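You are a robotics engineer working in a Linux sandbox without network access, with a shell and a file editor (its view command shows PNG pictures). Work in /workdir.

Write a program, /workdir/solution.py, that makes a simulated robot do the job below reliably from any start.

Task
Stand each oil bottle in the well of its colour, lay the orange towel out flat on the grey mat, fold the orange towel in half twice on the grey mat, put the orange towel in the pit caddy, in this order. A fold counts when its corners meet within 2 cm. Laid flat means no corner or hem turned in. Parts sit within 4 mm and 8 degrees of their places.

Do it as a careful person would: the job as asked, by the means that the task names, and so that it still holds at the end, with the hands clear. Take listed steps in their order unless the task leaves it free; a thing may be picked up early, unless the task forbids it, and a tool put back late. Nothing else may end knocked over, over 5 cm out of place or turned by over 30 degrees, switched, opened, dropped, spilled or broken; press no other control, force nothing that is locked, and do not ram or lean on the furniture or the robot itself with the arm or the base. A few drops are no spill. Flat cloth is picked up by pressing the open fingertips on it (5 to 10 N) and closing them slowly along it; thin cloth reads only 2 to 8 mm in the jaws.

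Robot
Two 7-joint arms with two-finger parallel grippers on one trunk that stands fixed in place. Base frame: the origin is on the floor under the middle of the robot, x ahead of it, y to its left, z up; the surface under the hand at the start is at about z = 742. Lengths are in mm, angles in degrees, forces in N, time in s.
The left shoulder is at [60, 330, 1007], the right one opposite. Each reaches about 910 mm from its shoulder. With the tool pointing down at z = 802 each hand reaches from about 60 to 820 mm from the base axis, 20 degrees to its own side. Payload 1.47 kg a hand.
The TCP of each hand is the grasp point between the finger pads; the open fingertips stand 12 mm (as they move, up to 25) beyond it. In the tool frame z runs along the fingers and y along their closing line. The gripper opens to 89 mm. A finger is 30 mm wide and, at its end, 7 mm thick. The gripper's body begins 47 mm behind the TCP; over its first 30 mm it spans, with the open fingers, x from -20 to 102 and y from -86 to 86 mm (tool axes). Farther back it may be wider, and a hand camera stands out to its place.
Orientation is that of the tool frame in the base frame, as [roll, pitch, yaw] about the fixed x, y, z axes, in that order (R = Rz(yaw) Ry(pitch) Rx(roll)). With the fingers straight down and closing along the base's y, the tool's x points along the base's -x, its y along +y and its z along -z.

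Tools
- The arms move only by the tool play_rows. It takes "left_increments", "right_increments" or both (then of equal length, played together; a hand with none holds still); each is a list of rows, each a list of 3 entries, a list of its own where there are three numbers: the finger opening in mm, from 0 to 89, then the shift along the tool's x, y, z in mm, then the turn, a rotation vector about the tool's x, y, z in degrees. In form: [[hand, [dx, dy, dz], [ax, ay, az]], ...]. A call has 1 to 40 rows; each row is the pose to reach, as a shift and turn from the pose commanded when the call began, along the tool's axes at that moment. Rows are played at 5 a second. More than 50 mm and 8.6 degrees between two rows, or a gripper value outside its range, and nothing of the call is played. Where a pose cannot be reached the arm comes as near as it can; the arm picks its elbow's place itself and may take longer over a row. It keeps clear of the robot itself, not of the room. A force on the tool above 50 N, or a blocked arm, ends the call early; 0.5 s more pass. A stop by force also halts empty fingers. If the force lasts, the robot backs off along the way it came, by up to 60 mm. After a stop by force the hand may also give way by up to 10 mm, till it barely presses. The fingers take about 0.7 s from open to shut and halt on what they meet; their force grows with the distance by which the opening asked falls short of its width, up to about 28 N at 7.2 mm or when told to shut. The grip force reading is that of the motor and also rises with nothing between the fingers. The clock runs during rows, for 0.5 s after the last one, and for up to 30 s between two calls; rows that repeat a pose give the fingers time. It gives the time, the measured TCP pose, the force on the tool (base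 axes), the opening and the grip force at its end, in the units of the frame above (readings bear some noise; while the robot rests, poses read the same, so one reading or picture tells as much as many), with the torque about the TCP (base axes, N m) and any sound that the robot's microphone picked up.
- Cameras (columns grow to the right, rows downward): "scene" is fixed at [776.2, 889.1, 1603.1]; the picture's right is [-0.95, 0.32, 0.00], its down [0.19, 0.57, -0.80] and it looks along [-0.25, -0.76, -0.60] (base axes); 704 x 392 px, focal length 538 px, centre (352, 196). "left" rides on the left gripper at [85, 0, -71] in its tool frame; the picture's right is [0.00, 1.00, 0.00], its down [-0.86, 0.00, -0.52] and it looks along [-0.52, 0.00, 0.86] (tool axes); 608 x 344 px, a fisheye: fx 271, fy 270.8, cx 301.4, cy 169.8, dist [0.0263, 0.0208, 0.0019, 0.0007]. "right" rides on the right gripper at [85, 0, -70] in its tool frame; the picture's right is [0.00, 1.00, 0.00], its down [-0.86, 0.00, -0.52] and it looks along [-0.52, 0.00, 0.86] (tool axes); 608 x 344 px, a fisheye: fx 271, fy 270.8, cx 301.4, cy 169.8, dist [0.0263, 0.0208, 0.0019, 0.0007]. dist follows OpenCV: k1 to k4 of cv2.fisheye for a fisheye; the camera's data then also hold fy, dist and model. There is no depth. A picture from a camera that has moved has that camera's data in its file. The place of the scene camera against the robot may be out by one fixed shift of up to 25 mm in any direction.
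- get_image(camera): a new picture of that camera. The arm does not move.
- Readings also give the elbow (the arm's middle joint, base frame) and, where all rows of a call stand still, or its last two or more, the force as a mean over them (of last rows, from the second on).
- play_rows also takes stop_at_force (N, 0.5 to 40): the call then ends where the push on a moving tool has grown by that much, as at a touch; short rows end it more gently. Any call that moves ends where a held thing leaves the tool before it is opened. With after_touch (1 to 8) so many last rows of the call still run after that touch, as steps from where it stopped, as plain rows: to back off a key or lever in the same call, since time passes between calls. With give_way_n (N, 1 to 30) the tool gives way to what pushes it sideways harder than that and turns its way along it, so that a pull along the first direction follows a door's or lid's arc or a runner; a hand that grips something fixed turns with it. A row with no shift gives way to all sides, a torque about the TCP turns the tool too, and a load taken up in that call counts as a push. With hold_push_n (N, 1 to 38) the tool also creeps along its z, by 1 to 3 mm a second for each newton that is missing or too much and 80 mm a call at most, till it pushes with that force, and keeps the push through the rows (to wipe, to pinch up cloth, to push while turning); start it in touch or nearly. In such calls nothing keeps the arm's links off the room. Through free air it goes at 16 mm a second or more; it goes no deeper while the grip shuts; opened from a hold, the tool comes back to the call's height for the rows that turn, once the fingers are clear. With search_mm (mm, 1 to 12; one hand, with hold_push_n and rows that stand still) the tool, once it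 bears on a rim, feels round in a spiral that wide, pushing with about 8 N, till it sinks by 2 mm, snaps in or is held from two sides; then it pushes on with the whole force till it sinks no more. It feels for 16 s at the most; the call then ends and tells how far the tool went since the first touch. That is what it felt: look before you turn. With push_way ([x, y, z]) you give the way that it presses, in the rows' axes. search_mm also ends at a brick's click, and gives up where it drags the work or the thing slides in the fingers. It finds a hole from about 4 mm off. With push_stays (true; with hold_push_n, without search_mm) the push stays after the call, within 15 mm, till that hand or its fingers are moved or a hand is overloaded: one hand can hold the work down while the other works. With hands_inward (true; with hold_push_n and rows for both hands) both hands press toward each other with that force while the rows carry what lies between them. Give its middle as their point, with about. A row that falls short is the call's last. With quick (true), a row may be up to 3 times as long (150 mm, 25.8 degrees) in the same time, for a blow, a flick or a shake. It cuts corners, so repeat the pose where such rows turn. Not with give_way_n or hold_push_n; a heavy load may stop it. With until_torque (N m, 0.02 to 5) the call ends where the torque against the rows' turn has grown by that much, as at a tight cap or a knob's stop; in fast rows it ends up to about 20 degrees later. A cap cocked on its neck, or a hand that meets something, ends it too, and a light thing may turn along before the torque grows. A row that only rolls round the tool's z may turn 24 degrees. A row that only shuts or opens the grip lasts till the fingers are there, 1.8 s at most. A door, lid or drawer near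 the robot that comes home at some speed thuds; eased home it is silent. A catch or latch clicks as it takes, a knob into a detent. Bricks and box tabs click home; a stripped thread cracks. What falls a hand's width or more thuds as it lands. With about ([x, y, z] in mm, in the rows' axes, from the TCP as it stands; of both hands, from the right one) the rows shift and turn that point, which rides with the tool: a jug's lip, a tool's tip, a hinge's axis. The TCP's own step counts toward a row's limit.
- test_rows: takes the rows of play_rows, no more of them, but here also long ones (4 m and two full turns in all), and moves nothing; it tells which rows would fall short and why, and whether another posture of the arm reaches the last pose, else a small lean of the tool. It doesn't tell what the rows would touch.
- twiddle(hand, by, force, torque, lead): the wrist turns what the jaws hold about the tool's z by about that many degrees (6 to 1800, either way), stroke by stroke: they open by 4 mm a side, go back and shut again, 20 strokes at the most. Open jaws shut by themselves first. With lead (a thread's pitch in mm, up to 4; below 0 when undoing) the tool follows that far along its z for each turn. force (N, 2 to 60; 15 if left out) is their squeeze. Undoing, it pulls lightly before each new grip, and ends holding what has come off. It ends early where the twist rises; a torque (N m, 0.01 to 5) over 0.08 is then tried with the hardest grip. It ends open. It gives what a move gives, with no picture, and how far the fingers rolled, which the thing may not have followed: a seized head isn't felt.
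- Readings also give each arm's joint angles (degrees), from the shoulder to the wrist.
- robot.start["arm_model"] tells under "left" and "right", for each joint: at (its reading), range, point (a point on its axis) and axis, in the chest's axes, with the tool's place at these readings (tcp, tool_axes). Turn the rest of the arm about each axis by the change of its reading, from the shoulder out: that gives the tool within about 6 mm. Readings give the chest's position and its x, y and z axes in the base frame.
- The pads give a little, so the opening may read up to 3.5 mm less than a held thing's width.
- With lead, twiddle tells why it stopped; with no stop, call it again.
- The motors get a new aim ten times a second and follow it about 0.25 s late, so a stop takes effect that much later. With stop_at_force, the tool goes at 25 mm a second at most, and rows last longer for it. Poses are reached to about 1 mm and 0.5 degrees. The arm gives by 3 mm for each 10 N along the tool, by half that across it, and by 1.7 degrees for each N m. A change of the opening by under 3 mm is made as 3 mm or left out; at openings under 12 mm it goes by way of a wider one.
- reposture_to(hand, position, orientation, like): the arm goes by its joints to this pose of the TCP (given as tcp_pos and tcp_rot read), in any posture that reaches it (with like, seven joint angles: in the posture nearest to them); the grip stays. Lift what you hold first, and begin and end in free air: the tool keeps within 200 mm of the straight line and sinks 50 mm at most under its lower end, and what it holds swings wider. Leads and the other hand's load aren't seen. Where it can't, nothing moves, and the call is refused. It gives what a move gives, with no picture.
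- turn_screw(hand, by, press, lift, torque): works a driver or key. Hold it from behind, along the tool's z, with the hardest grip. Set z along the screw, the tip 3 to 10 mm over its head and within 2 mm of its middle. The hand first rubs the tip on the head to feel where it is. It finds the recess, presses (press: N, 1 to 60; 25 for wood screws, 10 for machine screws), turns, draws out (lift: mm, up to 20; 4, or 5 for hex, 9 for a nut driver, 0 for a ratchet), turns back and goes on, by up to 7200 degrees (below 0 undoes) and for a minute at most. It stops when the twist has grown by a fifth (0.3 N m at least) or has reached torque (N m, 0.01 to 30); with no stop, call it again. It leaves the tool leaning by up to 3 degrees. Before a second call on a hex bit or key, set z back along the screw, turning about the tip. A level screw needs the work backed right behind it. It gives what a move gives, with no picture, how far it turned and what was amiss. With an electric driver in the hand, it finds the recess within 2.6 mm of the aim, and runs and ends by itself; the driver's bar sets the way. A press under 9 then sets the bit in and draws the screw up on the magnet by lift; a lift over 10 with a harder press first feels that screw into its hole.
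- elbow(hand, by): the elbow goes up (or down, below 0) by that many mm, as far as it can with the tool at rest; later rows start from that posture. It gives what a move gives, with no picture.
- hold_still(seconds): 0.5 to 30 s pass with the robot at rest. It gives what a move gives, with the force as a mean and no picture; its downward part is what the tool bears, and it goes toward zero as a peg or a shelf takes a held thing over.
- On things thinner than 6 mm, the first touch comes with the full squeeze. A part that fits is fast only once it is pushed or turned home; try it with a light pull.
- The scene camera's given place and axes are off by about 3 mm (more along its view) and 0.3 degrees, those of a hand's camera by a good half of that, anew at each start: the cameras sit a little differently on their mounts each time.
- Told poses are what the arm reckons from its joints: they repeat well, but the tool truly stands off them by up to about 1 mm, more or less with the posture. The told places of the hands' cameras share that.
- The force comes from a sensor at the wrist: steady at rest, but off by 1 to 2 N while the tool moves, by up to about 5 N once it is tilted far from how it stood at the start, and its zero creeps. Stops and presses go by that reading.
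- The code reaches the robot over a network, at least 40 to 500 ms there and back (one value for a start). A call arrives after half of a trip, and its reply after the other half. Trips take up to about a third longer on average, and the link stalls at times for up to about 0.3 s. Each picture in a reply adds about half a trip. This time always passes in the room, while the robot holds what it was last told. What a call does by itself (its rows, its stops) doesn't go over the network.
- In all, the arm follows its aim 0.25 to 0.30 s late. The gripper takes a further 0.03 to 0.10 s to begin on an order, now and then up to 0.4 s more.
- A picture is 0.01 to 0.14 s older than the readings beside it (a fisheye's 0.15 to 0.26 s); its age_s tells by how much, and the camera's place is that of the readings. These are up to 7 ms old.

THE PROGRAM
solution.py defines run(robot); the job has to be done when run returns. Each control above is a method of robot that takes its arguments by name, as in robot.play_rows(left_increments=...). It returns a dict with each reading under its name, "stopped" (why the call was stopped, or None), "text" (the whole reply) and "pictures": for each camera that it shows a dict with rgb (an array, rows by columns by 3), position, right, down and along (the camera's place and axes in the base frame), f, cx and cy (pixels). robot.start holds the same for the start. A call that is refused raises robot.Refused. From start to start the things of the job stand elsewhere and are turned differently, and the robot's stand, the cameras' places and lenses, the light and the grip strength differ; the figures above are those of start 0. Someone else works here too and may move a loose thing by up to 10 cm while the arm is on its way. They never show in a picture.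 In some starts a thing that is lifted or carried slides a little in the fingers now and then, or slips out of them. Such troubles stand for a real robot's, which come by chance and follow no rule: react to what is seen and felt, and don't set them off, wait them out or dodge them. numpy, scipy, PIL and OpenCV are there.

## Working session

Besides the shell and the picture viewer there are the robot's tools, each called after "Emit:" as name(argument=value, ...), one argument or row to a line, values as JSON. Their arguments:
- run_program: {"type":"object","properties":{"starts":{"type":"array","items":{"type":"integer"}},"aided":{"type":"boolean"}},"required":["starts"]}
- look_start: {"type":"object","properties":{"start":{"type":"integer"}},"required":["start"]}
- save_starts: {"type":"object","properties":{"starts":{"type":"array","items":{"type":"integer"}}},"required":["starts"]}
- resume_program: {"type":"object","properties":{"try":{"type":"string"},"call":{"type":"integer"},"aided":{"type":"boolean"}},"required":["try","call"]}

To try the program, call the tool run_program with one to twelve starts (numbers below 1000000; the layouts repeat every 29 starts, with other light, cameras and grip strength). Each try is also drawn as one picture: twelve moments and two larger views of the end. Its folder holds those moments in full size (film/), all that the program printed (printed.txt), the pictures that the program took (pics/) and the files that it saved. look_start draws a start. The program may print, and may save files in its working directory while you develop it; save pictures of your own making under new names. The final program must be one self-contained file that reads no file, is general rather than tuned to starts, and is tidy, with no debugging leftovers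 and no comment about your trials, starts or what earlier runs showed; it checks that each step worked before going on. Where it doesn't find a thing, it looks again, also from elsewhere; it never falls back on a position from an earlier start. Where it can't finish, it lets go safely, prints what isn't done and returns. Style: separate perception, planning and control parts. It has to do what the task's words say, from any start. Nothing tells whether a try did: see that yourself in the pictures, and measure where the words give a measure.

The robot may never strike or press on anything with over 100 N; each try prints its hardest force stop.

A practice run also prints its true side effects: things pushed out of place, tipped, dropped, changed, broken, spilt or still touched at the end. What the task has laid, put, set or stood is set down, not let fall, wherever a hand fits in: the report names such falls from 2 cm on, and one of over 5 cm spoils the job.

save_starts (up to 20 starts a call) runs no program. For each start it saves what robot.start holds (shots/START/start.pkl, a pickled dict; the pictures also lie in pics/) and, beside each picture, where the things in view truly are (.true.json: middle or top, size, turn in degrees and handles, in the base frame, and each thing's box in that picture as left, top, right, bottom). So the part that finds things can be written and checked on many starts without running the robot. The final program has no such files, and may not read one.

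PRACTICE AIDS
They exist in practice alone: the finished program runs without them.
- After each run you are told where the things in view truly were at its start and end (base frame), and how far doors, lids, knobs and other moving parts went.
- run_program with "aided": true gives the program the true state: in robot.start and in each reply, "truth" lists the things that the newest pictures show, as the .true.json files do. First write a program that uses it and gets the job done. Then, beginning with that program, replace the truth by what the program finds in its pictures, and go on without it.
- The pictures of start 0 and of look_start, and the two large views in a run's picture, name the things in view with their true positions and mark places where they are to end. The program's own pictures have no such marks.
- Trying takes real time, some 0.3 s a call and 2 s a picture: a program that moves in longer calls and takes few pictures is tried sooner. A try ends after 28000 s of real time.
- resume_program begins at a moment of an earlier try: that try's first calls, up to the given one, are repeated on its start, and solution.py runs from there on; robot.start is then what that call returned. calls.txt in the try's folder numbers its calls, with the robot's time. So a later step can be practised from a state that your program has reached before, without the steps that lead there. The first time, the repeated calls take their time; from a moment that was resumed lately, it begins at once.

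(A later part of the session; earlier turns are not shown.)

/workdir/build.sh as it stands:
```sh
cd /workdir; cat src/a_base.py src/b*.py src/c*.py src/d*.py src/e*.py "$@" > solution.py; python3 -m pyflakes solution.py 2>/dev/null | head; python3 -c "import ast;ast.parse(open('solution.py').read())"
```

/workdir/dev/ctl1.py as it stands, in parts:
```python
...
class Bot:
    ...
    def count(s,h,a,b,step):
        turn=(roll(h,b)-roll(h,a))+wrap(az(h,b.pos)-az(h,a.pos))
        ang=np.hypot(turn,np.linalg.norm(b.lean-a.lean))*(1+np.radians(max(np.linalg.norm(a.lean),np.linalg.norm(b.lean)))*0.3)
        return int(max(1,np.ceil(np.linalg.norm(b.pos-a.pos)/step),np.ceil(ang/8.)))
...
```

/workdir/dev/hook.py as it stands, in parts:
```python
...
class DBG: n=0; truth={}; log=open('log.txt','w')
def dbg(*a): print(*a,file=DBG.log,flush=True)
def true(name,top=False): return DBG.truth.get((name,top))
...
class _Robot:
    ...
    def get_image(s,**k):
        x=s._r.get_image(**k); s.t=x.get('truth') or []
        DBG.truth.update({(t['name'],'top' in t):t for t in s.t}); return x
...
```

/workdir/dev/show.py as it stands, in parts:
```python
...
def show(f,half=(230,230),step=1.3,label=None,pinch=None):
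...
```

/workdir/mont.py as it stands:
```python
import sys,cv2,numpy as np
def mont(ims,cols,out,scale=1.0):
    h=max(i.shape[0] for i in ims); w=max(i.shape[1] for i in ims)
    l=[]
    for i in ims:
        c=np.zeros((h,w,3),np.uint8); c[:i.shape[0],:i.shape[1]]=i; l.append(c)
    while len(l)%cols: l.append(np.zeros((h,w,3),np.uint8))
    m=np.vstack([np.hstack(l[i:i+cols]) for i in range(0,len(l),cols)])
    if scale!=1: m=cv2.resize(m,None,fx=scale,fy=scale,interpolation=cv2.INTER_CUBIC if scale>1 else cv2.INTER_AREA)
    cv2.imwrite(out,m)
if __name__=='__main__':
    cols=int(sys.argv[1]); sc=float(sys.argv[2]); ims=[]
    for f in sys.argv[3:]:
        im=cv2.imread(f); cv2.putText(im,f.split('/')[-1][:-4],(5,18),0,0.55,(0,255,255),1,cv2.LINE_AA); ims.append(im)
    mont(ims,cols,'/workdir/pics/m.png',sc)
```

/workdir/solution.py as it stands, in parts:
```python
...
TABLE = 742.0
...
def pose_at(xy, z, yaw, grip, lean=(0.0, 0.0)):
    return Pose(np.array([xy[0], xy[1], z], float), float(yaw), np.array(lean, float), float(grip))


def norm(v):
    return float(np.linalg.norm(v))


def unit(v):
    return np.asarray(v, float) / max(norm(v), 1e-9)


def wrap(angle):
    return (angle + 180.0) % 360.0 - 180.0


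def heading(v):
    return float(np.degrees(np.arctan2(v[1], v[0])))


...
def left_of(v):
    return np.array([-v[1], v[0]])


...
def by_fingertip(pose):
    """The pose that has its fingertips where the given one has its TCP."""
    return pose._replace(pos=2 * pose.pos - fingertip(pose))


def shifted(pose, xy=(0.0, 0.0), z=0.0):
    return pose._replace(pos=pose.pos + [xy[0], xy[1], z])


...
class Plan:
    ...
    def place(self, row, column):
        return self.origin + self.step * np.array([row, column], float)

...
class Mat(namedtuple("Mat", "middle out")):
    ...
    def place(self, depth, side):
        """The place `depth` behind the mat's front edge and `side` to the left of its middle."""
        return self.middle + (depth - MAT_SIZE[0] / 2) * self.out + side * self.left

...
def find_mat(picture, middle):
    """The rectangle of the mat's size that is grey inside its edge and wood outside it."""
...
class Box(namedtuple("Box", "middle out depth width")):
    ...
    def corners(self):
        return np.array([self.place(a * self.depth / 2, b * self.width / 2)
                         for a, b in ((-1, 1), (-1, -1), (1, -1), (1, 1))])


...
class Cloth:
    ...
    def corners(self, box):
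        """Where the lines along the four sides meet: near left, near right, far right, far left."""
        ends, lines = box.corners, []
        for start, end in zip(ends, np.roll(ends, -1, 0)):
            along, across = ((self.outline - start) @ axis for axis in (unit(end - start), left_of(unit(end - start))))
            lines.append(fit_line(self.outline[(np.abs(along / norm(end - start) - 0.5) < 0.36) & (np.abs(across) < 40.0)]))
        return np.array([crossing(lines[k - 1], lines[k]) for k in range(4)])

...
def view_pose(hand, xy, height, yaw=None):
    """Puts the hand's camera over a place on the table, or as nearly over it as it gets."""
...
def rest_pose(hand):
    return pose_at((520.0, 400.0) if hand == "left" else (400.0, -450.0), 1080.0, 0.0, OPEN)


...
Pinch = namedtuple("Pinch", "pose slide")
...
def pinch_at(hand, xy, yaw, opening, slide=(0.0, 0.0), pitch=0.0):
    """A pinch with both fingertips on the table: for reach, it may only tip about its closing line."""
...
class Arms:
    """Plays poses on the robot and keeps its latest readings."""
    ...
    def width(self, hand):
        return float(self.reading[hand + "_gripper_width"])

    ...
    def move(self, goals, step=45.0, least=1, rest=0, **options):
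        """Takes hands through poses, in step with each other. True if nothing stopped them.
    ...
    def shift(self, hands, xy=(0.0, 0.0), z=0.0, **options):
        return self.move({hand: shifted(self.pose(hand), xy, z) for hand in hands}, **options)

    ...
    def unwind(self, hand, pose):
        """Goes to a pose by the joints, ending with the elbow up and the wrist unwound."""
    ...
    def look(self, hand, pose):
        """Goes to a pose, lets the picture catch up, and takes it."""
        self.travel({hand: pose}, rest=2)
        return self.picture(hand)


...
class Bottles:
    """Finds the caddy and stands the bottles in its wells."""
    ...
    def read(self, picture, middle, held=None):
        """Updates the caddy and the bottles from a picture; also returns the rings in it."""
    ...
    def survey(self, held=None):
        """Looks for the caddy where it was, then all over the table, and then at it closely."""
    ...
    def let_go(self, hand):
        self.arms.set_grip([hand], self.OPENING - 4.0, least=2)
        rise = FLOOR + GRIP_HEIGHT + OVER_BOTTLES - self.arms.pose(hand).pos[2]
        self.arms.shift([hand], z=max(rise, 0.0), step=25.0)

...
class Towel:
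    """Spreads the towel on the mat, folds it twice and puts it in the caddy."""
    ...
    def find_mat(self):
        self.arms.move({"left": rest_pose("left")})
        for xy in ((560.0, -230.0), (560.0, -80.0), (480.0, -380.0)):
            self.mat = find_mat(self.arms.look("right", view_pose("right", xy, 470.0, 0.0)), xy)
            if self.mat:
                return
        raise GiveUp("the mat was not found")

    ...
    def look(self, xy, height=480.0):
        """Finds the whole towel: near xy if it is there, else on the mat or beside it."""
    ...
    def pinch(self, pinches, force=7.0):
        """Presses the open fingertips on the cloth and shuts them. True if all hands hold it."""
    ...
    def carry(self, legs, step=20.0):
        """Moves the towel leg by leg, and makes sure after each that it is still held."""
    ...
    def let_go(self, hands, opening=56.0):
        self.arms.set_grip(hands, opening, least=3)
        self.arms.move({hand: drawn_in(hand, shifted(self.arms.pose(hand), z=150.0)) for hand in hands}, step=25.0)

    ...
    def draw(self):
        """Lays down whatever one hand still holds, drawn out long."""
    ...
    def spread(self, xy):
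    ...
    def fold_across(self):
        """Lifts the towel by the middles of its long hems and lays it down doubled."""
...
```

View /workdir/pics/m.png

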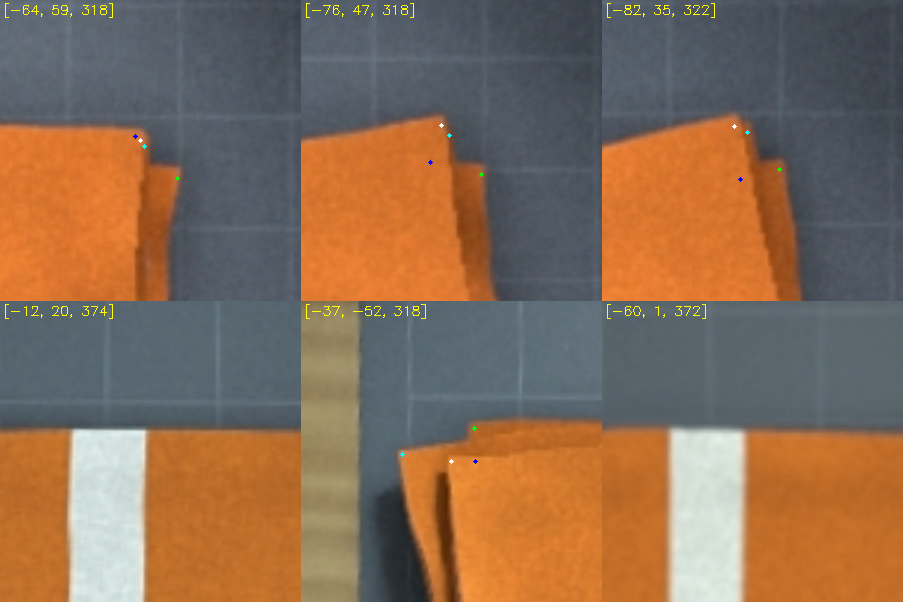

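```bash
cd /workdir; cat > dev/e55.py <<'E'
ROUNDS=16; BIAS=-2.; SKEW=-1.2
def cs(): return np.array(true('orange towel')['own_corners'],float)
def iv(v): return '(%s)'%','.join('%d'%round(x) for x in v)
def size(T,out=None):
    box=T.cloth.box(T.mat.out if out is None else out); return f'[{DBG.n}] {box.depth:.0f}x{box.width:.0f}'
def snap(T,cam,name):
    im=T.arms.robot.get_image(camera=cam)['pictures'][cam]['rgb']; cv2.imwrite(f'film_{name}.png',np.array(im)[...,::-1])
def fold2(T,op,gap,tilt,force,arc,along=95.,lean=22.,place=0.):
    A=T.arms
    for trial in range(3):
        cl=T.cloth; box=cl.box(T.mat.out); nl,nr,fr,fl=cl.corners(box); out=unit(fr-nr); over=left_of(out)
        start=fr-along*out+3*over; end=start+(257+place)*over
        yaw=heading(out); slide=(op/2-4)*over
        pose=by_fingertip(pose_at(start+(gap+op/2)*over,TABLE,yaw,op,tilt*over))
        ok=T.pinch({'right':Pinch(pose,slide)},force); print('w%.1f'%A.width('right'),end=' ')
        if ok and A.width('right')>8: break
        if ok:
            A.move({'right':shifted(A.pose('right'),-slide)._replace(grip=op)},least=6); T.let_go(['right'],op)
        T.look(box.middle,380.); gap-=3; force+=2
    else: raise Slipped
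    r=norm(end-start)/2-(op+gap-4); legs=[]
    if arc=='a': pts=[(-r*np.cos(np.pi*s),3+23*s+.8*r*np.sin(np.pi*s),s) for s in (.2,.35,.5,.65,.8,.92,1.)]
    else: pts=[(-.85*r,.55*r,.1),(-.5*r,.95*r,.3),(0,1.1*r+8,.5),(.55*r,.95*r+14,.7),(.92*r,.6*r+20,.9),(r+6,55,1),(r+3,38,1),(r,26,1)]
    for y,z,s in pts:
        legs.append({'right':by_fingertip(pose_at((start+end)/2+y*over,TABLE+z,yaw,0.,(tilt-(tilt+lean)*s)*over))})
    T.carry(legs,12.)
    A.move({'right':shifted(A.pose('right'),slide)._replace(grip=op+6)},least=6,rest=2)
    A.shift(['right'],10*over,40.,step=12.); A.shift(['right'],z=100.)
    return box.place(0.,box.width/4)
VAR=[(56,8,0,12,'a'),(44,-4,12,12,'a'),(34,-4,15,12,'b'),(56,8,0,12,'b'),(44,-4,12,12,'b'),(34,-4,15,12,'a')]
def undo(T,ids):
    A=T.arms; c=cs()[ids]; m=T.cloth.middle; d=unit(m-c[3,:2])
    p=pinch_at('right',c[3,:2]+35*d,heading(left_of(d))+(180 if abs(wrap(heading(left_of(d))))>100 else 0),40.)
    T.pinch({'right':p},4.); return T.draw()
def run(robot):
    A=Arms(robot)
    A.unwind('right',rest_pose('right')); A.unwind('left',rest_pose('left'))
    B=Bottles(A); B.survey()
    T=Towel(A,B.caddy); T.find_mat(); xy=T.mat.place(100.,400.)
    k0=int(abs(T.mat.middle[0]))
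    import builtins,io,contextlib
    for k in range(6):
        buf=io.StringIO()
        with contextlib.redirect_stdout(buf): ok=T.spread(xy)
        dbg('SPREAD',buf.getvalue()); print('n%d'%buf.getvalue().count('['),end=' ')
        if not ok: print('not flat'); return
        c=cs(); o=sorted(range(4),key=lambda i:c[i,0]); a,d=sorted(o[:2],key=lambda i:-c[i,1]); b,cc=sorted(o[2:],key=lambda i:-c[i,1]); ids=[a,b,cc,d]
        M=np.array([T.mat.out,T.mat.left])
        def stack():
            c=cs()[ids]; e=(c[:,:2]-c[0,:2])@M.T
            return ' '.join(n+iv(v) for n,v in zip('BCD',e[1:]))+f" max {max(norm((a-b)[:2]) for a,b in combinations(c,2)):.0f}"
        try:
            with contextlib.redirect_stdout(buf): xy=T.fold_across()
            T.look(xy,380.); c=cs()[ids][:,:2]@M.T
            print(size(T),'BA',iv(c[1]-c[0]),'CD',iv(c[2]-c[3]),end=' '); v=VAR[(k+k0)%len(VAR)]; print(v[0],v[4],end=' ')
            T.look(fold2(T,*v),300.); print(size(T),stack()); dbg('IDS',DBG.n,ids)
            box=T.cloth.box(T.mat.out); A.look('right',view_pose('right',box.corners[3]+[0,-10],170.,heading(T.mat.out)))
            xy=undo(T,ids)
        except Slipped: print('slip'); xy=T.draw()
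E
sh build.sh dev/e55.py dev/hook.py; python3 -c "import ast;ast.parse(open('solution.py').read())"
```

```text
(no output)
```

Emit:
run_program(
  starts=[2,5,11,12,14,16],
  aided=true,
)

```text
start 2: the program ran to its end; ended at 2353 s after 1092 calls; force stops 0; side effects: none; picture: runs/055_start2/film.png
truly, at the start (base frame, mm): pit caddy middle [576.0, 67.0, 761.0], turned 158.0 degrees; green capped oil middle [543.0, 136.0, 792.0], turned 158.0 degrees; yellow capped oil middle [647.0, 95.0, 793.0], turned 158.0 degrees; red capped oil middle [550.0, 79.0, 793.0], turned 158.0 degrees; blue capped oil middle [595.0, 116.0, 792.0], turned 158.0 degrees; purple capped oil middle [602.0, 59.0, 793.0], turned 158.0 degrees; orange towel middle [279.0, 206.0, 760.0], its own corners [[289.0, 156.0, 743.0], [356.0, 271.0, 748.0], [294.0, 303.0, 757.0], [359.0, 97.0, 743.0]], 28% lying open; grey mat top [465.0, -205.0, 741.0], turned 90.0 degrees; pit caddy top [568.0, 48.0, 745.0], turned -22.0 degrees; red tape gun middle [624.0, 352.0, 769.0], turned 10.0 degrees; brown spares carton right bottom flap middle [499.0, 515.0, 744.0], turned to -0.0 degrees (shut 90.0, open 0.0); brown spares carton right wall middle [582.0, 515.0, 744.0], turned to 2.0 degrees (shut 90.0, open 0.0); brown spares carton back bottom flap middle [495.0, 545.0, 751.0], turned to 0.0 degrees (shut 90.0, open 0.0); brown spares carton back wall middle [582.0, 545.0, 751.0], turned to 178.0 degrees (shut 90.0, open 0.0)
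truly, at the end (base frame, mm): pit caddy middle [576.0, 67.0, 761.0], turned 158.0 degrees; green capped oil middle [543.0, 136.0, 792.0], turned 158.0 degrees; yellow capped oil middle [647.0, 95.0, 793.0], turned 158.0 degrees; red capped oil middle [550.0, 79.0, 793.0], turned 158.0 degrees; blue capped oil middle [595.0, 116.0, 792.0], turned 158.0 degrees; purple capped oil middle [602.0, 59.0, 793.0], turned 158.0 degrees; orange towel middle [484.0, -304.0, 752.0], its own corners [[515.0, -150.0, 750.0], [439.0, -136.0, 744.0], [397.0, -405.0, 744.0], [477.0, -426.0, 795.0]], 51% lying open; grey mat top [465.0, -205.0, 741.0], turned 90.0 degrees; pit caddy top [568.0, 48.0, 745.0], turned -22.0 degrees; red tape gun middle [624.0, 352.0, 769.0], turned 10.0 degrees; brown spares carton right bottom flap middle [499.0, 515.0, 744.0], turned to -0.0 degrees (shut 90.0, open 0.0); brown spares carton right wall middle [582.0, 515.0, 744.0], turned to 2.0 degrees (shut 90.0, open 0.0); brown spares carton back bottom flap middle [495.0, 545.0, 751.0], turned to 0.0 degrees (shut 90.0, open 0.0); brown spares carton back wall middle [582.0, 545.0, 751.0], turned to 178.0 degrees (shut 90.0, open 0.0); brown spares carton right top flap middle [664.0, 515.0, 744.0], turned to -0.0 degrees (shut 90.0, open 0.0); brown spares carton back top flap middle [668.0, 545.0, 751.0], turned to 0.0 degrees (shut 90.0, open 0.0)
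truly, parts that move: brown spares carton right bottom flap turns from 90 (shut) to 0 (open) degrees: -0 at the start, -0 to -0 on the way, -0 at the end; brown spares carton right wall turns from 90 (shut) to 0 (open) degrees: 2 at the start, 2 to 2 on the way, 2 at the end; brown spares carton back bottom flap turns from 90 (shut) to 0 (open) degrees: 0 at the start, 0 to 0 on the way, 0 at the end; brown spares carton back wall turns from 90 (shut) to 0 (open) degrees: 178 at the start, 178 to 178 on the way, 178 at the end; brown spares carton back top flap turns from 90 (shut) to 0 (open) degrees: 0 at the start, 0 to 0 on the way, 0 at the end; brown spares carton front bottom flap turns from 90 (shut) to 0 (open) degrees: 0 at the start, 0 to 0 on the way, 0 at the end; brown spares carton right top flap turns from 90 (shut) to 0 (open) degrees: -0 at the start, -0 to -0 on the way, -0 at the end
n7 [11] 199x264 BA (8,-2) CD (11,-3) 34 a w4.7 w6.5 w4.7 slip
n7 [22] 196x268 BA (5,9) CD (15,7) 56 a w7.6 w8.3 [24] 194x123 B(5,8) C(-1,28) D(-3,8) max 28
n11 [38] 197x264 BA (11,4) CD (8,4) 44 a w7.9 w7.6 w7.6 slip
n6 [48] 199x262 BA (12,-2) CD (18,0) 34 b w6.1 w4.3 w4.0 slip
n16 not flat

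start 5: the program ran to its end; ended at 2792 s after 1323 calls; force stops 0; side effects: pressed on wallx- with the arm or base; picture: runs/055_start5/film.png
truly, at the start (base frame, mm): pit caddy middle [588.0, 162.0, 760.0], turned -90.0 degrees; green capped oil middle [536.0, 106.0, 791.0], turned -90.0 degrees; yellow capped oil middle [536.0, 218.0, 791.0], turned -90.0 degrees; red capped oil middle [586.0, 134.0, 791.0], turned -90.0 degrees; blue capped oil middle [536.0, 162.0, 791.0], turned -90.0 degrees; purple capped oil middle [586.0, 190.0, 791.0], turned -90.0 degrees; orange towel middle [308.0, 214.0, 759.0], its own corners [[323.0, 192.0, 743.0], [397.0, 281.0, 749.0], [200.0, 278.0, 743.0], [359.0, 115.0, 746.0]], 30% lying open; grey mat top [465.0, -205.0, 741.0], turned 90.0 degrees; pit caddy top [608.0, 162.0, 744.0], turned 90.0 degrees; red tape gun middle [624.0, 352.0, 769.0], turned 10.0 degrees; brown spares carton right bottom flap middle [499.0, 515.0, 744.0], turned to -0.0 degrees (shut 90.0, open 0.0); brown spares carton right wall middle [582.0, 515.0, 744.0], turned to 2.0 degrees (shut 90.0, open 0.0); brown spares carton back bottom flap middle [495.0, 545.0, 751.0], turned to 0.0 degrees (shut 90.0, open 0.0); brown spares carton back wall middle [582.0, 545.0, 751.0], turned to 178.0 degrees (shut 90.0, open 0.0); brown spares carton back top flap middle [668.0, 545.0, 751.0], turned to 0.0 degrees (shut 90.0, open 0.0)
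truly, at the end (base frame, mm): pit caddy middle [588.0, 162.0, 760.0], turned -90.0 degrees; green capped oil middle [536.0, 106.0, 791.0], turned -90.0 degrees; yellow capped oil middle [536.0, 218.0, 791.0], turned -90.0 degrees; red capped oil middle [586.0, 134.0, 791.0], turned -90.0 degrees; blue capped oil middle [536.0, 162.0, 791.0], turned -90.0 degrees; purple capped oil middle [586.0, 190.0, 791.0], turned -90.0 degrees; orange towel middle [306.0, -229.0, 753.0], its own corners [[331.0, -338.0, 769.0], [327.0, -332.0, 744.0], [316.0, -24.0, 748.0], [226.0, -89.0, 745.0]], 42% lying open; grey mat top [465.0, -205.0, 741.0], turned 90.0 degrees; pit caddy top [608.0, 162.0, 744.0], turned 90.0 degrees; folded club t-shirt middle [345.0, -555.0, 771.0], turned -89.0 degrees; folded club t-shirt middle [355.0, -551.0, 750.0], turned -91.0 degrees; red tape gun middle [624.0, 352.0, 769.0], turned 10.0 degrees; brown spares carton right bottom flap middle [499.0, 515.0, 744.0], turned to -0.0 degrees (shut 90.0, open 0.0); brown spares carton right wall middle [582.0, 515.0, 744.0], turned to 2.0 degrees (shut 90.0, open 0.0); brown spares carton back bottom flap middle [495.0, 545.0, 751.0], turned to 0.0 degrees (shut 90.0, open 0.0); brown spares carton back wall middle [582.0, 545.0, 751.0], turned to 178.0 degrees (shut 90.0, open 0.0)
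truly, parts that move: brown spares carton right bottom flap turns from 90 (shut) to 0 (open) degrees: -0 at the start, -0 to -0 on the way, -0 at the end; brown spares carton right wall turns from 90 (shut) to 0 (open) degrees: 2 at the start, 2 to 2 on the way, 2 at the end; brown spares carton back bottom flap turns from 90 (shut) to 0 (open) degrees: 0 at the start, 0 to 0 on the way, 0 at the end; brown spares carton back wall turns from 90 (shut) to 0 (open) degrees: 178 at the start, 178 to 178 on the way, 178 at the end; brown spares carton back top flap turns from 90 (shut) to 0 (open) degrees: 0 at the start, 0 to 0 on the way, 0 at the end; brown spares carton front bottom flap turns from 90 (shut) to 0 (open) degrees: 0 at the start, 0 to 0 on the way, 0 at the end; brown spares carton right top flap turns from 90 (shut) to 0 (open) degrees: -0 at the start, -0 to -0 on the way, -0 at the end
n3 [7] 195x263 BA (11,7) CD (15,5) 34 b w7.2 w6.8 w6.5 slip
n12 [23] 195x265 BA (14,10) CD (20,10) 56 b w7.2 w9.1 [25] 205x109 B(14,10) C(22,-44) D(1,-56) max 67
n6 [33] 194x261 BA (7,-1) CD (7,0) 44 b w10.3 [34] 192x134 B(8,-1) C(-1,37) D(1,16) max 39
n16 [52] 194x261 BA (13,-4) CD (9,-2) 34 a w7.6 w7.2 w6.8 slip
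n6 [62] 194x262 BA (6,0) CD (14,1) 56 a w13.3 [63] 195x146 B(6,0) C(-2,21) D(-9,6) max 22
n8 [74] 195x265 BA (9,8) CD (13,8) 44 a w9.5 [75] 197x145 B(11,7) C(7,23) D(1,10) max 24

start 11: the program ran to its end; ended at 2188 s after 1032 calls; force stops 0; side effects: none; picture: runs/055_start11/film.png
truly, at the start (base frame, mm): pit caddy middle [742.0, 153.0, 760.0], turned -91.0 degrees; green capped oil middle [689.0, 98.0, 791.0], turned -91.0 degrees; yellow capped oil middle [691.0, 210.0, 791.0], turned -91.0 degrees; red capped oil middle [740.0, 125.0, 791.0], turned -91.0 degrees; blue capped oil middle [690.0, 154.0, 791.0], turned -91.0 degrees; purple capped oil middle [741.0, 181.0, 791.0], turned -91.0 degrees; orange towel middle [460.0, 227.0, 763.0], its own corners [[470.0, 221.0, 743.0], [546.0, 291.0, 763.0], [486.0, 316.0, 791.0], [509.0, 102.0, 743.0]], 26% lying open; grey mat top [615.0, -205.0, 741.0], turned 90.0 degrees; pit caddy top [762.0, 152.0, 744.0], turned 89.0 degrees; brown spares carton right bottom flap middle [650.0, 515.0, 744.0], turned to -0.0 degrees (shut 90.0, open 0.0); brown spares carton back bottom flap middle [646.0, 545.0, 751.0], turned to 0.0 degrees (shut 90.0, open 0.0)
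truly, at the end (base frame, mm): pit caddy middle [742.0, 153.0, 760.0], turned -91.0 degrees; green capped oil middle [689.0, 98.0, 791.0], turned -91.0 degrees; yellow capped oil middle [691.0, 210.0, 791.0], turned -91.0 degrees; red capped oil middle [740.0, 125.0, 791.0], turned -91.0 degrees; blue capped oil middle [690.0, 154.0, 791.0], turned -91.0 degrees; purple capped oil middle [741.0, 181.0, 791.0], turned -91.0 degrees; orange towel middle [460.0, -200.0, 754.0], its own corners [[424.0, -27.0, 744.0], [483.0, -62.0, 755.0], [531.0, -402.0, 744.0], [476.0, -248.0, 744.0]], 45% lying open; grey mat top [615.0, -205.0, 741.0], turned 90.0 degrees; pit caddy top [762.0, 152.0, 744.0], turned 89.0 degrees; folded club t-shirt middle [495.0, -555.0, 771.0], turned -89.0 degrees; folded club t-shirt middle [505.0, -551.0, 750.0], turned -91.0 degrees; brown spares carton right bottom flap middle [650.0, 515.0, 744.0], turned to -0.0 degrees (shut 90.0, open 0.0); brown spares carton back bottom flap middle [646.0, 545.0, 751.0], turned to 0.0 degrees (shut 90.0, open 0.0); teal club t-shirt middle [786.0, -551.0, 766.0], its own corners (two of the hem, then the upper outer ends) [[794.0, -533.0, 741.0], [735.0, -567.0, 741.0], [699.0, -589.0, 745.0], [859.0, -485.0, 741.0]], the middle of its top edge [671.0, -551.0, 741.0], 24% lying open; brown spares carton right wall middle [732.0, 515.0, 744.0], turned to 2.0 degrees (shut 90.0, open 0.0); brown spares carton back wall middle [732.0, 545.0, 751.0], turned to 178.0 degrees (shut 90.0, open 0.0)
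truly, parts that move: brown spares carton right bottom flap turns from 90 (shut) to 0 (open) degrees: -0 at the start, -0 to -0 on the way, -0 at the end; brown spares carton back bottom flap turns from 90 (shut) to 0 (open) degrees: 0 at the start, 0 to 0 on the way, 0 at the end; brown spares carton right wall turns from 90 (shut) to 0 (open) degrees: 2 at the start, 2 to 2 on the way, 2 at the end; brown spares carton back wall turns from 90 (shut) to 0 (open) degrees: 178 at the start, 178 to 178 on the way, 178 at the end
n4 [8] 193x264 BA (9,4) CD (8,4) 34 a w6.1 w7.7 w6.1 slip
n10 [22] 195x260 BA (15,2) CD (15,1) 56 a w12.0 [23] 205x119 B(15,2) C(13,-65) D(3,-81) max 84
n5 [30] 195x265 BA (14,4) CD (12,6) 44 a w11.5 [31] 194x119 B(13,5) C(16,15) D(9,1) max 22
n8 [41] 194x266 BA (15,4) CD (5,9) 34 b w6.1 w8.0 w4.8 slip
n6 [51] 195x262 BA (13,2) CD (11,2) 56 b w12.5 [52] 210x104 B(14,1) C(13,-61) D(3,-79) max 81
n7 [61] 194x261 BA (12,3) CD (12,3) 44 b w8.8 [62] 196x139 B(15,2) C(15,36) D(6,18) max 39

start 12: the program ran to its end; ended at 2554 s after 1054 calls; force stops 0; side effects: none; picture: runs/055_start12/film.png
truly, at the start (base frame, mm): pit caddy middle [643.0, -43.0, 761.0], turned -139.0 degrees; green capped oil middle [567.0, -40.0, 793.0], turned -139.0 degrees; yellow capped oil middle [651.0, 34.0, 792.0], turned -139.0 degrees; red capped oil middle [621.0, -59.0, 793.0], turned -139.0 degrees; blue capped oil middle [609.0, -3.0, 792.0], turned -139.0 degrees; purple capped oil middle [663.0, -22.0, 793.0], turned -139.0 degrees; orange towel middle [338.0, 22.0, 760.0], its own corners [[349.0, 4.0, 743.0], [429.0, 90.0, 749.0], [346.0, 116.0, 756.0], [374.0, -113.0, 744.0]], 28% lying open; grey mat top [515.0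, -305.0, 741.0], turned 90.0 degrees; pit caddy top [656.0, -58.0, 745.0], turned 41.0 degrees
truly, at the end (base frame, mm): pit caddy middle [643.0, -43.0, 761.0], turned -139.0 degrees; green capped oil middle [567.0, -40.0, 793.0], turned -139.0 degrees; yellow capped oil middle [651.0, 34.0, 792.0], turned -139.0 degrees; red capped oil middle [621.0, -59.0, 793.0], turned -139.0 degrees; blue capped oil middle [609.0, -3.0, 792.0], turned -139.0 degrees; purple capped oil middle [663.0, -22.0, 793.0], turned -139.0 degrees; orange towel middle [398.0, -344.0, 753.0], its own corners [[364.0, -540.0, 749.0], [445.0, -329.0, 762.0], [450.0, -150.0, 778.0], [347.0, -277.0, 762.0]], 39% lying open; grey mat top [515.0, -305.0, 741.0], turned 90.0 degrees; pit caddy top [656.0, -58.0, 745.0], turned 41.0 degrees; brown spares carton back bottom flap middle [545.0, 445.0, 751.0], turned to 0.0 degrees (shut 90.0, open 0.0); brown spares carton right bottom flap middle [549.0, 415.0, 744.0], turned to -0.0 degrees (shut 90.0, open 0.0); brown spares carton back wall middle [632.0, 445.0, 751.0], turned to 178.0 degrees (shut 90.0, open 0.0); brown spares carton right wall middle [632.0, 415.0, 744.0], turned to 2.0 degrees (shut 90.0, open 0.0); red tape gun middle [674.0, 252.0, 769.0], turned 10.0 degrees; brown spares carton front bottom flap middle [545.0, 585.0, 742.0], turned to 0.0 degrees (shut 90.0, open 0.0); brown spares carton back top flap middle [718.0, 445.0, 751.0], turned to 0.0 degrees (shut 90.0, open 0.0)
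truly, parts that move: brown spares carton back bottom flap turns from 90 (shut) to 0 (open) degrees: 0 at the start, 0 to 0 on the way, 0 at the end; brown spares carton right bottom flap turns from 90 (shut) to 0 (open) degrees: -0 at the start, -0 to -0 on the way, -0 at the end; brown spares carton back wall turns from 90 (shut) to 0 (open) degrees: 178 at the start, 178 to 178 on the way, 178 at the end; brown spares carton right wall turns from 90 (shut) to 0 (open) degrees: 2 at the start, 2 to 2 on the way, 2 at the end; brown spares carton back top flap turns from 90 (shut) to 0 (open) degrees: 0 at the start, 0 to 0 on the way, 0 at the end; brown spares carton front bottom flap turns from 90 (shut) to 0 (open) degrees: 0 at the start, 0 to 0 on the way, 0 at the end; brown spares carton right top flap turns from 90 (shut) to 0 (open) degrees: -0 at the start, -0 to -0 on the way, -0 at the end
n3 [7] 200x268 BA (11,8) CD (16,6) 34 b w6.3 w6.3 w6.3 slip
n7 [19] 199x264 BA (3,-7) CD (9,-3) 56 b w10.0 [20] 207x111 B(8,-5) C(13,-51) D(2,-57) max 57
n4 [26] 198x271 BA (14,8) CD (10,9) 44 b w8.1 [27] 202x114 B(15,8) C(5,30) D(1,21) max 30
n16 [45] 196x264 BA (8,2) CD (10,5) 34 a w10.0 [46] 200x149 B(8,2) C(-16,28) D(-11,15) max 35
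n16 not flat

start 14: the program ran to its end; ended at 1668 s after 641 calls; force stops 0; side effects: none; picture: runs/055_start14/film.png
truly, at the start (base frame, mm): pit caddy middle [647.0, 188.0, 761.0], turned 9.0 degrees; green capped oil middle [710.0, 145.0, 793.0], turned 9.0 degrees; yellow capped oil middle [600.0, 128.0, 793.0], turned 9.0 degrees; red capped oil middle [675.0, 190.0, 793.0], turned 9.0 degrees; blue capped oil middle [655.0, 136.0, 793.0], turned 9.0 degrees; purple capped oil middle [619.0, 181.0, 793.0], turned 9.0 degrees; orange towel middle [390.0, 329.0, 763.0], its own corners [[399.0, 315.0, 743.0], [466.0, 399.0, 754.0], [402.0, 430.0, 783.0], [462.0, 247.0, 743.0]], 26% lying open; grey mat top [565.0, -105.0, 741.0], turned 90.0 degrees; pit caddy top [644.0, 207.0, 745.0], turned -171.0 degrees
truly, at the end (base frame, mm): pit caddy middle [647.0, 188.0, 761.0], turned 9.0 degrees; green capped oil middle [710.0, 145.0, 793.0], turned 9.0 degrees; yellow capped oil middle [600.0, 128.0, 793.0], turned 9.0 degrees; red capped oil middle [675.0, 190.0, 793.0], turned 9.0 degrees; blue capped oil middle [655.0, 136.0, 793.0], turned 9.0 degrees; purple capped oil middle [619.0, 181.0, 793.0], turned 9.0 degrees; orange towel middle [527.0, -147.0, 745.0], its own corners [[715.0, -275.0, 749.0], [711.0, -17.0, 744.0], [338.0, -27.0, 744.0], [342.0, -269.0, 748.0]], 98% lying open; grey mat top [565.0, -105.0, 741.0], turned 90.0 degrees; pit caddy top [644.0, 207.0, 745.0], turned -171.0 degrees; red tape gun middle [724.0, 452.0, 769.0], turned 10.0 degrees; brown spares carton right bottom flap middle [599.0, 615.0, 744.0], turned to -0.0 degrees (shut 90.0, open 0.0); brown spares carton back bottom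 flap middle [595.0, 645.0, 751.0], turned to 0.0 degrees (shut 90.0, open 0.0); brown spares carton right wall middle [682.0, 615.0, 744.0], turned to 2.0 degrees (shut 90.0, open 0.0); brown spares carton back wall middle [682.0, 645.0, 751.0], turned to 178.0 degrees (shut 90.0, open 0.0)
truly, parts that move: brown spares carton right bottom flap turns from 90 (shut) to 0 (open) degrees: -0 at the start, -0 to -0 on the way, -0 at the end; brown spares carton back bottom flap turns from 90 (shut) to 0 (open) degrees: 0 at the start, 0 to 0 on the way, 0 at the end; brown spares carton right wall turns from 90 (shut) to 0 (open) degrees: 2 at the start, 2 to 2 on the way, 2 at the end; brown spares carton back wall turns from 90 (shut) to 0 (open) degrees: 178 at the start, 178 to 178 on the way, 178 at the end; brown spares carton front bottom flap turns from 90 (shut) to 0 (open) degrees: 0 at the start, 0 to 0 on the way, 0 at the end; brown spares carton right top flap turns from 90 (shut) to 0 (open) degrees: -0 at the start, -0 to -0 on the way, -0 at the end
n15 [19] 196x267 BA (5,6) CD (10,5) 34 b w6.1 w6.7 w7.1 slip
n16 not flat

start 16: the program ran to its end; ended at 2003 s after 906 calls; force stops 0; side effects: none; picture: runs/055_start16/film.png
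truly, at the start (base frame, mm): pit caddy middle [735.0, 143.0, 761.0], turned -123.0 degrees; green capped oil middle [661.0, 124.0, 793.0], turned -123.0 degrees; yellow capped oil middle [721.0, 219.0, 792.0], turned -123.0 degrees; red capped oil middle [718.0, 121.0, 793.0], turned -123.0 degrees; blue capped oil middle [691.0, 172.0, 792.0], turned -123.0 degrees; purple capped oil middle [748.0, 168.0, 792.0], turned -123.0 degrees; orange towel middle [369.0, 294.0, 762.0], its own corners [[397.0, 243.0, 743.0], [439.0, 370.0, 750.0], [378.0, 371.0, 763.0], [443.0, 231.0, 752.0]], 26% lying open; grey mat top [565.0, -155.0, 741.0], turned 90.0 degrees; pit caddy top [752.0, 132.0, 745.0], turned 57.0 degrees
truly, at the end (base frame, mm): pit caddy middle [735.0, 143.0, 761.0], turned -123.0 degrees; green capped oil middle [661.0, 124.0, 793.0], turned -123.0 degrees; yellow capped oil middle [721.0, 219.0, 792.0], turned -123.0 degrees; red capped oil middle [718.0, 121.0, 793.0], turned -123.0 degrees; blue capped oil middle [691.0, 172.0, 792.0], turned -123.0 degrees; purple capped oil middle [748.0, 168.0, 792.0], turned -123.0 degrees; orange towel middle [389.0, -179.0, 755.0], its own corners [[442.0, -130.0, 744.0], [316.0, 1.0, 744.0], [346.0, -232.0, 744.0], [403.0, -369.0, 759.0]], 41% lying open; grey mat top [565.0, -155.0, 741.0], turned 90.0 degrees; pit caddy top [752.0, 132.0, 745.0], turned 57.0 degrees; brown spares carton right bottom flap middle [599.0, 565.0, 744.0], turned to -0.0 degrees (shut 90.0, open 0.0); red tape gun middle [724.0, 402.0, 769.0], turned 10.0 degrees; brown spares carton back bottom flap middle [595.0, 595.0, 751.0], turned to 0.0 degrees (shut 90.0, open 0.0); brown spares carton right wall middle [682.0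, 565.0, 744.0], turned to 2.0 degrees (shut 90.0, open 0.0); brown spares carton back wall middle [682.0, 595.0, 751.0], turned to 178.0 degrees (shut 90.0, open 0.0); brown spares carton right top flap middle [764.0, 565.0, 744.0], turned to -0.0 degrees (shut 90.0, open 0.0)
truly, parts that move: brown spares carton right bottom flap turns from 90 (shut) to 0 (open) degrees: -0 at the start, -0 to -0 on the way, -0 at the end; brown spares carton back bottom flap turns from 90 (shut) to 0 (open) degrees: 0 at the start, 0 to 0 on the way, 0 at the end; brown spares carton right wall turns from 90 (shut) to 0 (open) degrees: 2 at the start, 2 to 2 on the way, 2 at the end; brown spares carton back wall turns from 90 (shut) to 0 (open) degrees: 178 at the start, 178 to 178 on the way, 178 at the end; brown spares carton right top flap turns from 90 (shut) to 0 (open) degrees: -0 at the start, -0 to -0 on the way, -0 at the end
n9 [13] 197x268 BA (10,8) CD (10,10) 34 b w4.4 w8.1 [15] 196x166 B(11,8) C(4,38) D(-5,8) max 38
n9 [26] 195x264 BA (8,-1) CD (9,2) 56 b w11.5 [27] 209x113 B(8,-1) C(5,-68) D(-5,-67) max 68
n5 [34] 196x265 BA (10,5) CD (9,6) 44 b w8.7 [35] 196x148 B(9,5) C(7,36) D(1,21) max 37
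n16 not flat
```

```bash
cd /workdir; cat > dev/pk.py <<'E'
import sys,glob; sys.path.insert(0,'/workdir/dev')
from show import *
# pk.py COLS RUN start:n,n ...
ims=[]
for a in sys.argv[3:]:
    s,ns=a.split(':')
    for n in ns.split(','):
        ims.append(show(glob.glob(f'/workdir/runs/{sys.argv[2]}_start{s}/v_{int(n):02d}_*')[0],half=(125,105),step=0.8))
mont(ims,int(sys.argv[1]),'/workdir/pics/m.png',1)
E
python3 dev/pk.py 5 055 2:24 5:25,34,63,75 11:31,62 12:27,46 16:35
```

```text
(no output)
```

View /workdir/pics/m.png

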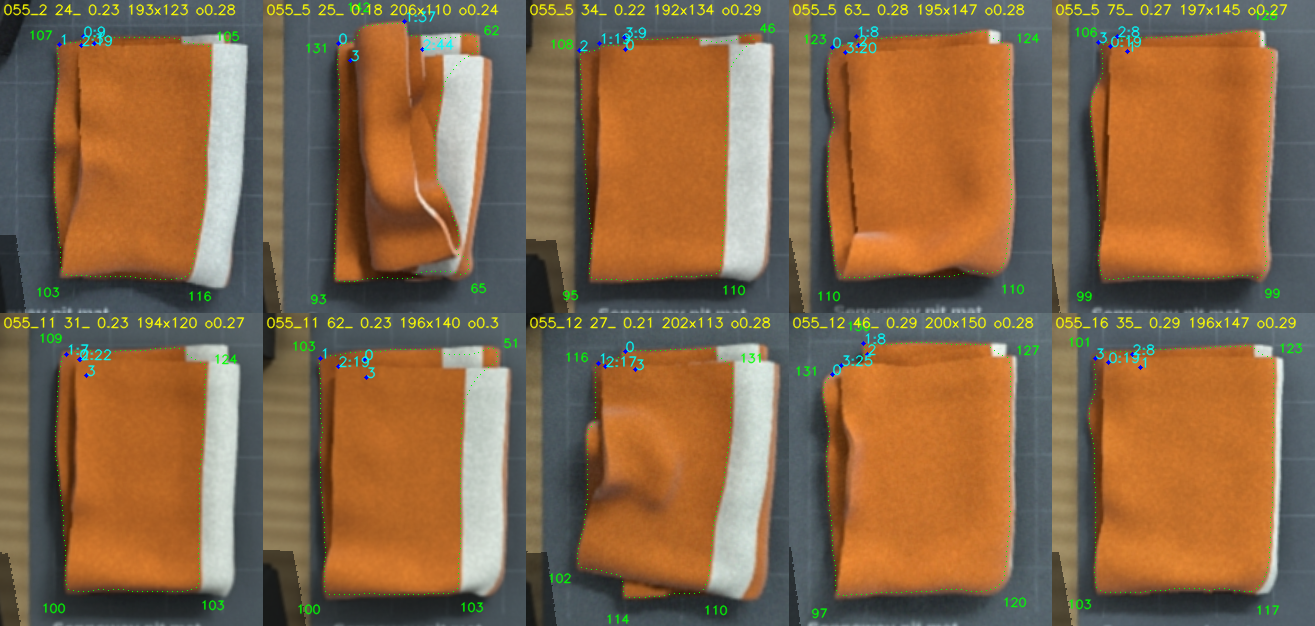

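```bash
cd /workdir; cat > dev/an1.py <<'E'
import re,glob,sys,numpy as np
np.set_printoptions(precision=1,suppress=True,linewidth=200)
for r in sorted(glob.glob(f'runs/{sys.argv[1]}_start*')):
    log=open(r+'/log.txt').read(); pr=open(r+'/printed.txt').read()
    for m in re.finditer(r'\[(\d+)\] (\d+)x(\d+) BA \((.*?)\) CD \((.*?)\)',pr):
        n=int(m[1]); seg=re.search(rf'^pic {n-1} .*?^pic {n} [^\n]*',log,re.S|re.M)[0]
        if 'hold_push' not in seg: seg=re.search(rf'^pic {n-2} .*?^pic {n} [^\n]*',log,re.S|re.M)[0]
        L=seg.splitlines(); c=np.array(eval(re.search(r'\[\[.*\]\]',L[0])[0]),float)[:,:2]
        o=np.argsort(c[:,0]); a,d=sorted(o[:2],key=lambda i:-c[i,1]); b,cc=sorted(o[2:],key=lambda i:-c[i,1])
        hp=[l for l in L if 'hold_push' in l]
        def P(l): return [np.array(eval(x)) for x in re.findall(r' [lr]\d+ (\[.*?\])',l)], [float(x) for x in re.findall(r' w([\d.]+)/',l)], [eval(x)[6] for x in re.findall(r' q(\[.*?\])',l)]
        p0,_,q=P(hp[0]); p1,w,_=P(hp[-1])
        def rel(p,u,v):
            e=(v-u)/np.linalg.norm(v-u); return np.array([(p[:2]-(u+v)/2)@e,(p[:2]-(u+v)/2)@[-e[1],e[0]]])
        ba,cd=np.array(eval(m[4])),np.array(eval(m[5]))
        l,rr=rel(p1[0],c[a],c[b]),rel(p1[1],c[d],c[cc])
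        print(r[-2:],n,'L',l,'R',rr,'z',p1[0][2]-742,p1[1][2]-742,'w',w,q,'near',round(np.linalg.norm(c[a]-c[d])),'far',round(np.linalg.norm(c[b]-c[cc])),'ang %.1f'%np.degrees(np.arctan2(*(c[b]+c[cc]-c[a]-c[d])[::-1])),'| BA',ba,'CD',cd)
E
python3 dev/an1.py 055 | sed 's/\([0-9]\.[0-9]\)[0-9]\{5,\}/\1/g'
```

```text
11 8 L [  5.1 -19.5] R [-0.7 29.9] z 28.6 28.1 w [4.5, 4.5] [-49, 104] near 253 far 259 ang 0.5 | BA [9 4] CD [8 4]
11 22 L [  4.  -17.9] R [-0.8 27.9] z 28.6 27.8 w [4.5, 4.5] [-49, 101] near 244 far 258 ang -0.8 | BA [15  2] CD [15  1]
11 30 L [  4.7 -18.9] R [ 2.5 30.4] z 28.6 28.0 w [4.5, 4.5] [-47, 98] near 254 far 257 ang 1.1 | BA [14  4] CD [12  6]
11 41 L [  2.9 -19.6] R [ 3.9 27.1] z 28.7 27.8 w [4.8, 4.5] [-48, 66] near 248 far 253 ang 1.6 | BA [15  4] CD [5 9]
11 51 L [  5.4 -20. ] R [ 2.2 28.4] z 28.7 28.1 w [4.5, 4.5] [-42, 70] near 250 far 259 ang 1.0 | BA [13  2] CD [11  2]
11 61 L [  1.8 -18.6] R [-0.6 27.7] z 28.6 28.0 w [4.5, 4.5] [-38, 140] near 247 far 258 ang 1.3 | BA [12  3] CD [12  3]
12 7 L [  2.  -23.9] R [ 0.7 21.5] z 28.8 28.7 w [6.7, 5.9] [-33, 73] near 246 far 259 ang 1.6 | BA [11  8] CD [16  6]
12 19 L [  5.  -24.4] R [ 0.2 22.5] z 29.3 28.5 w [4.8, 4.4] [-33, 70] near 248 far 255 ang -0.4 | BA [ 3 -7] CD [ 9 -3]
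12 26 L [  0.3 -21.7] R [ 0.9 25.8] z 28.8 28.7 w [6.3, 6.3] [-25, 62] near 249 far 258 ang 3.0 | BA [14  8] CD [10  9]
12 45 L [  0.7 -25.3] R [-1.4 20.8] z 28.8 27.6 w [5.9, 5.9] [-30, 28] near 247 far 256 ang 2.4 | BA [8 2] CD [10  5]
14 19 L [  4.7 -21.8] R [ 0.6 16.3] z 27.6 28.1 w [4.8, 6.1] [-31, 88] near 242 far 256 ang -0.2 | BA [5 6] CD [10  5]
16 13 L [  2.7 -22.5] R [ 2.  22.2] z 28.0 28.2 w [6.0, 6.0] [-46, 109] near 245 far 256 ang 0.8 | BA [10  8] CD [10 10]
16 26 L [  4.8 -21.6] R [ 1.2 24.6] z 27.6 28.2 w [6.4, 4.4] [-36, 98] near 251 far 258 ang 0.1 | BA [ 8 -1] CD [9 2]
16 34 L [  5.3 -21.8] R [ 2.6 22.6] z 27.8 28.2 w [6.0, 4.4] [-34, 96] near 243 far 257 ang 0.3 | BA [10  5] CD [9 6]
t2 11 L [  1.3 -21.9] R [ 0.6 23. ] z 27.6 27.7 w [4.3, 4.3] [-21, 83] near 250 far 258 ang 0.2 | BA [ 8 -2] CD [11 -3]
t2 22 L [  0.2 -22.3] R [-0.6 24.2] z 27.7 27.7 w [4.7, 4.3] [-12, 83] near 247 far 258 ang 1.5 | BA [5 9] CD [15  7]
t2 38 L [  0.8 -20.3] R [ 1.4 22.1] z 27.5 27.6 w [4.3, 4.3] [-12, 81] near 247 far 256 ang 1.9 | BA [11  4] CD [8 4]
t2 48 L [  1.6 -25.4] R [-0.3 19.3] z 27.6 27.7 w [4.3, 6.1] [-25, 81] near 245 far 258 ang 0.4 | BA [12 -2] CD [18  0]
t5 7 L [  1.  -23.2] R [-1.  24.8] z 27.7 27.5 w [4.6, 4.6] [-46, 111] near 251 far 259 ang -0.3 | BA [11  7] CD [15  5]
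t5 23 L [  2.7 -18.3] R [-1.5 24.8] z 28.0 27.7 w [6.8, 4.6] [-38, 102] near 246 far 257 ang 2.1 | BA [14 10] CD [20 10]
t5 33 L [  2.6 -25.1] R [-0.8 24.3] z 28.0 27.5 w [6.5, 6.1] [-41, 106] near 255 far 257 ang -0.2 | BA [ 7 -1] CD [7 0]
t5 52 L [  0.7 -23.6] R [-3.3 23.8] z 27.7 27.6 w [4.6, 4.6] [-32, 96] near 252 far 257 ang 1.9 | BA [13 -4] CD [ 9 -2]
t5 62 L [  1.7 -28.1] R [-1.4 21.7] z 27.8 27.1 w [4.6, 4.6] [-24, 132] near 249 far 258 ang 0.7 | BA [6 0] CD [14  1]
t5 74 L [  2.3 -23. ] R [-0.2 24.7] z 28.1 27.7 w [4.6, 6.1] [-33, 100] near 250 far 257 ang 1.6 | BA [9 8] CD [13  8]
```

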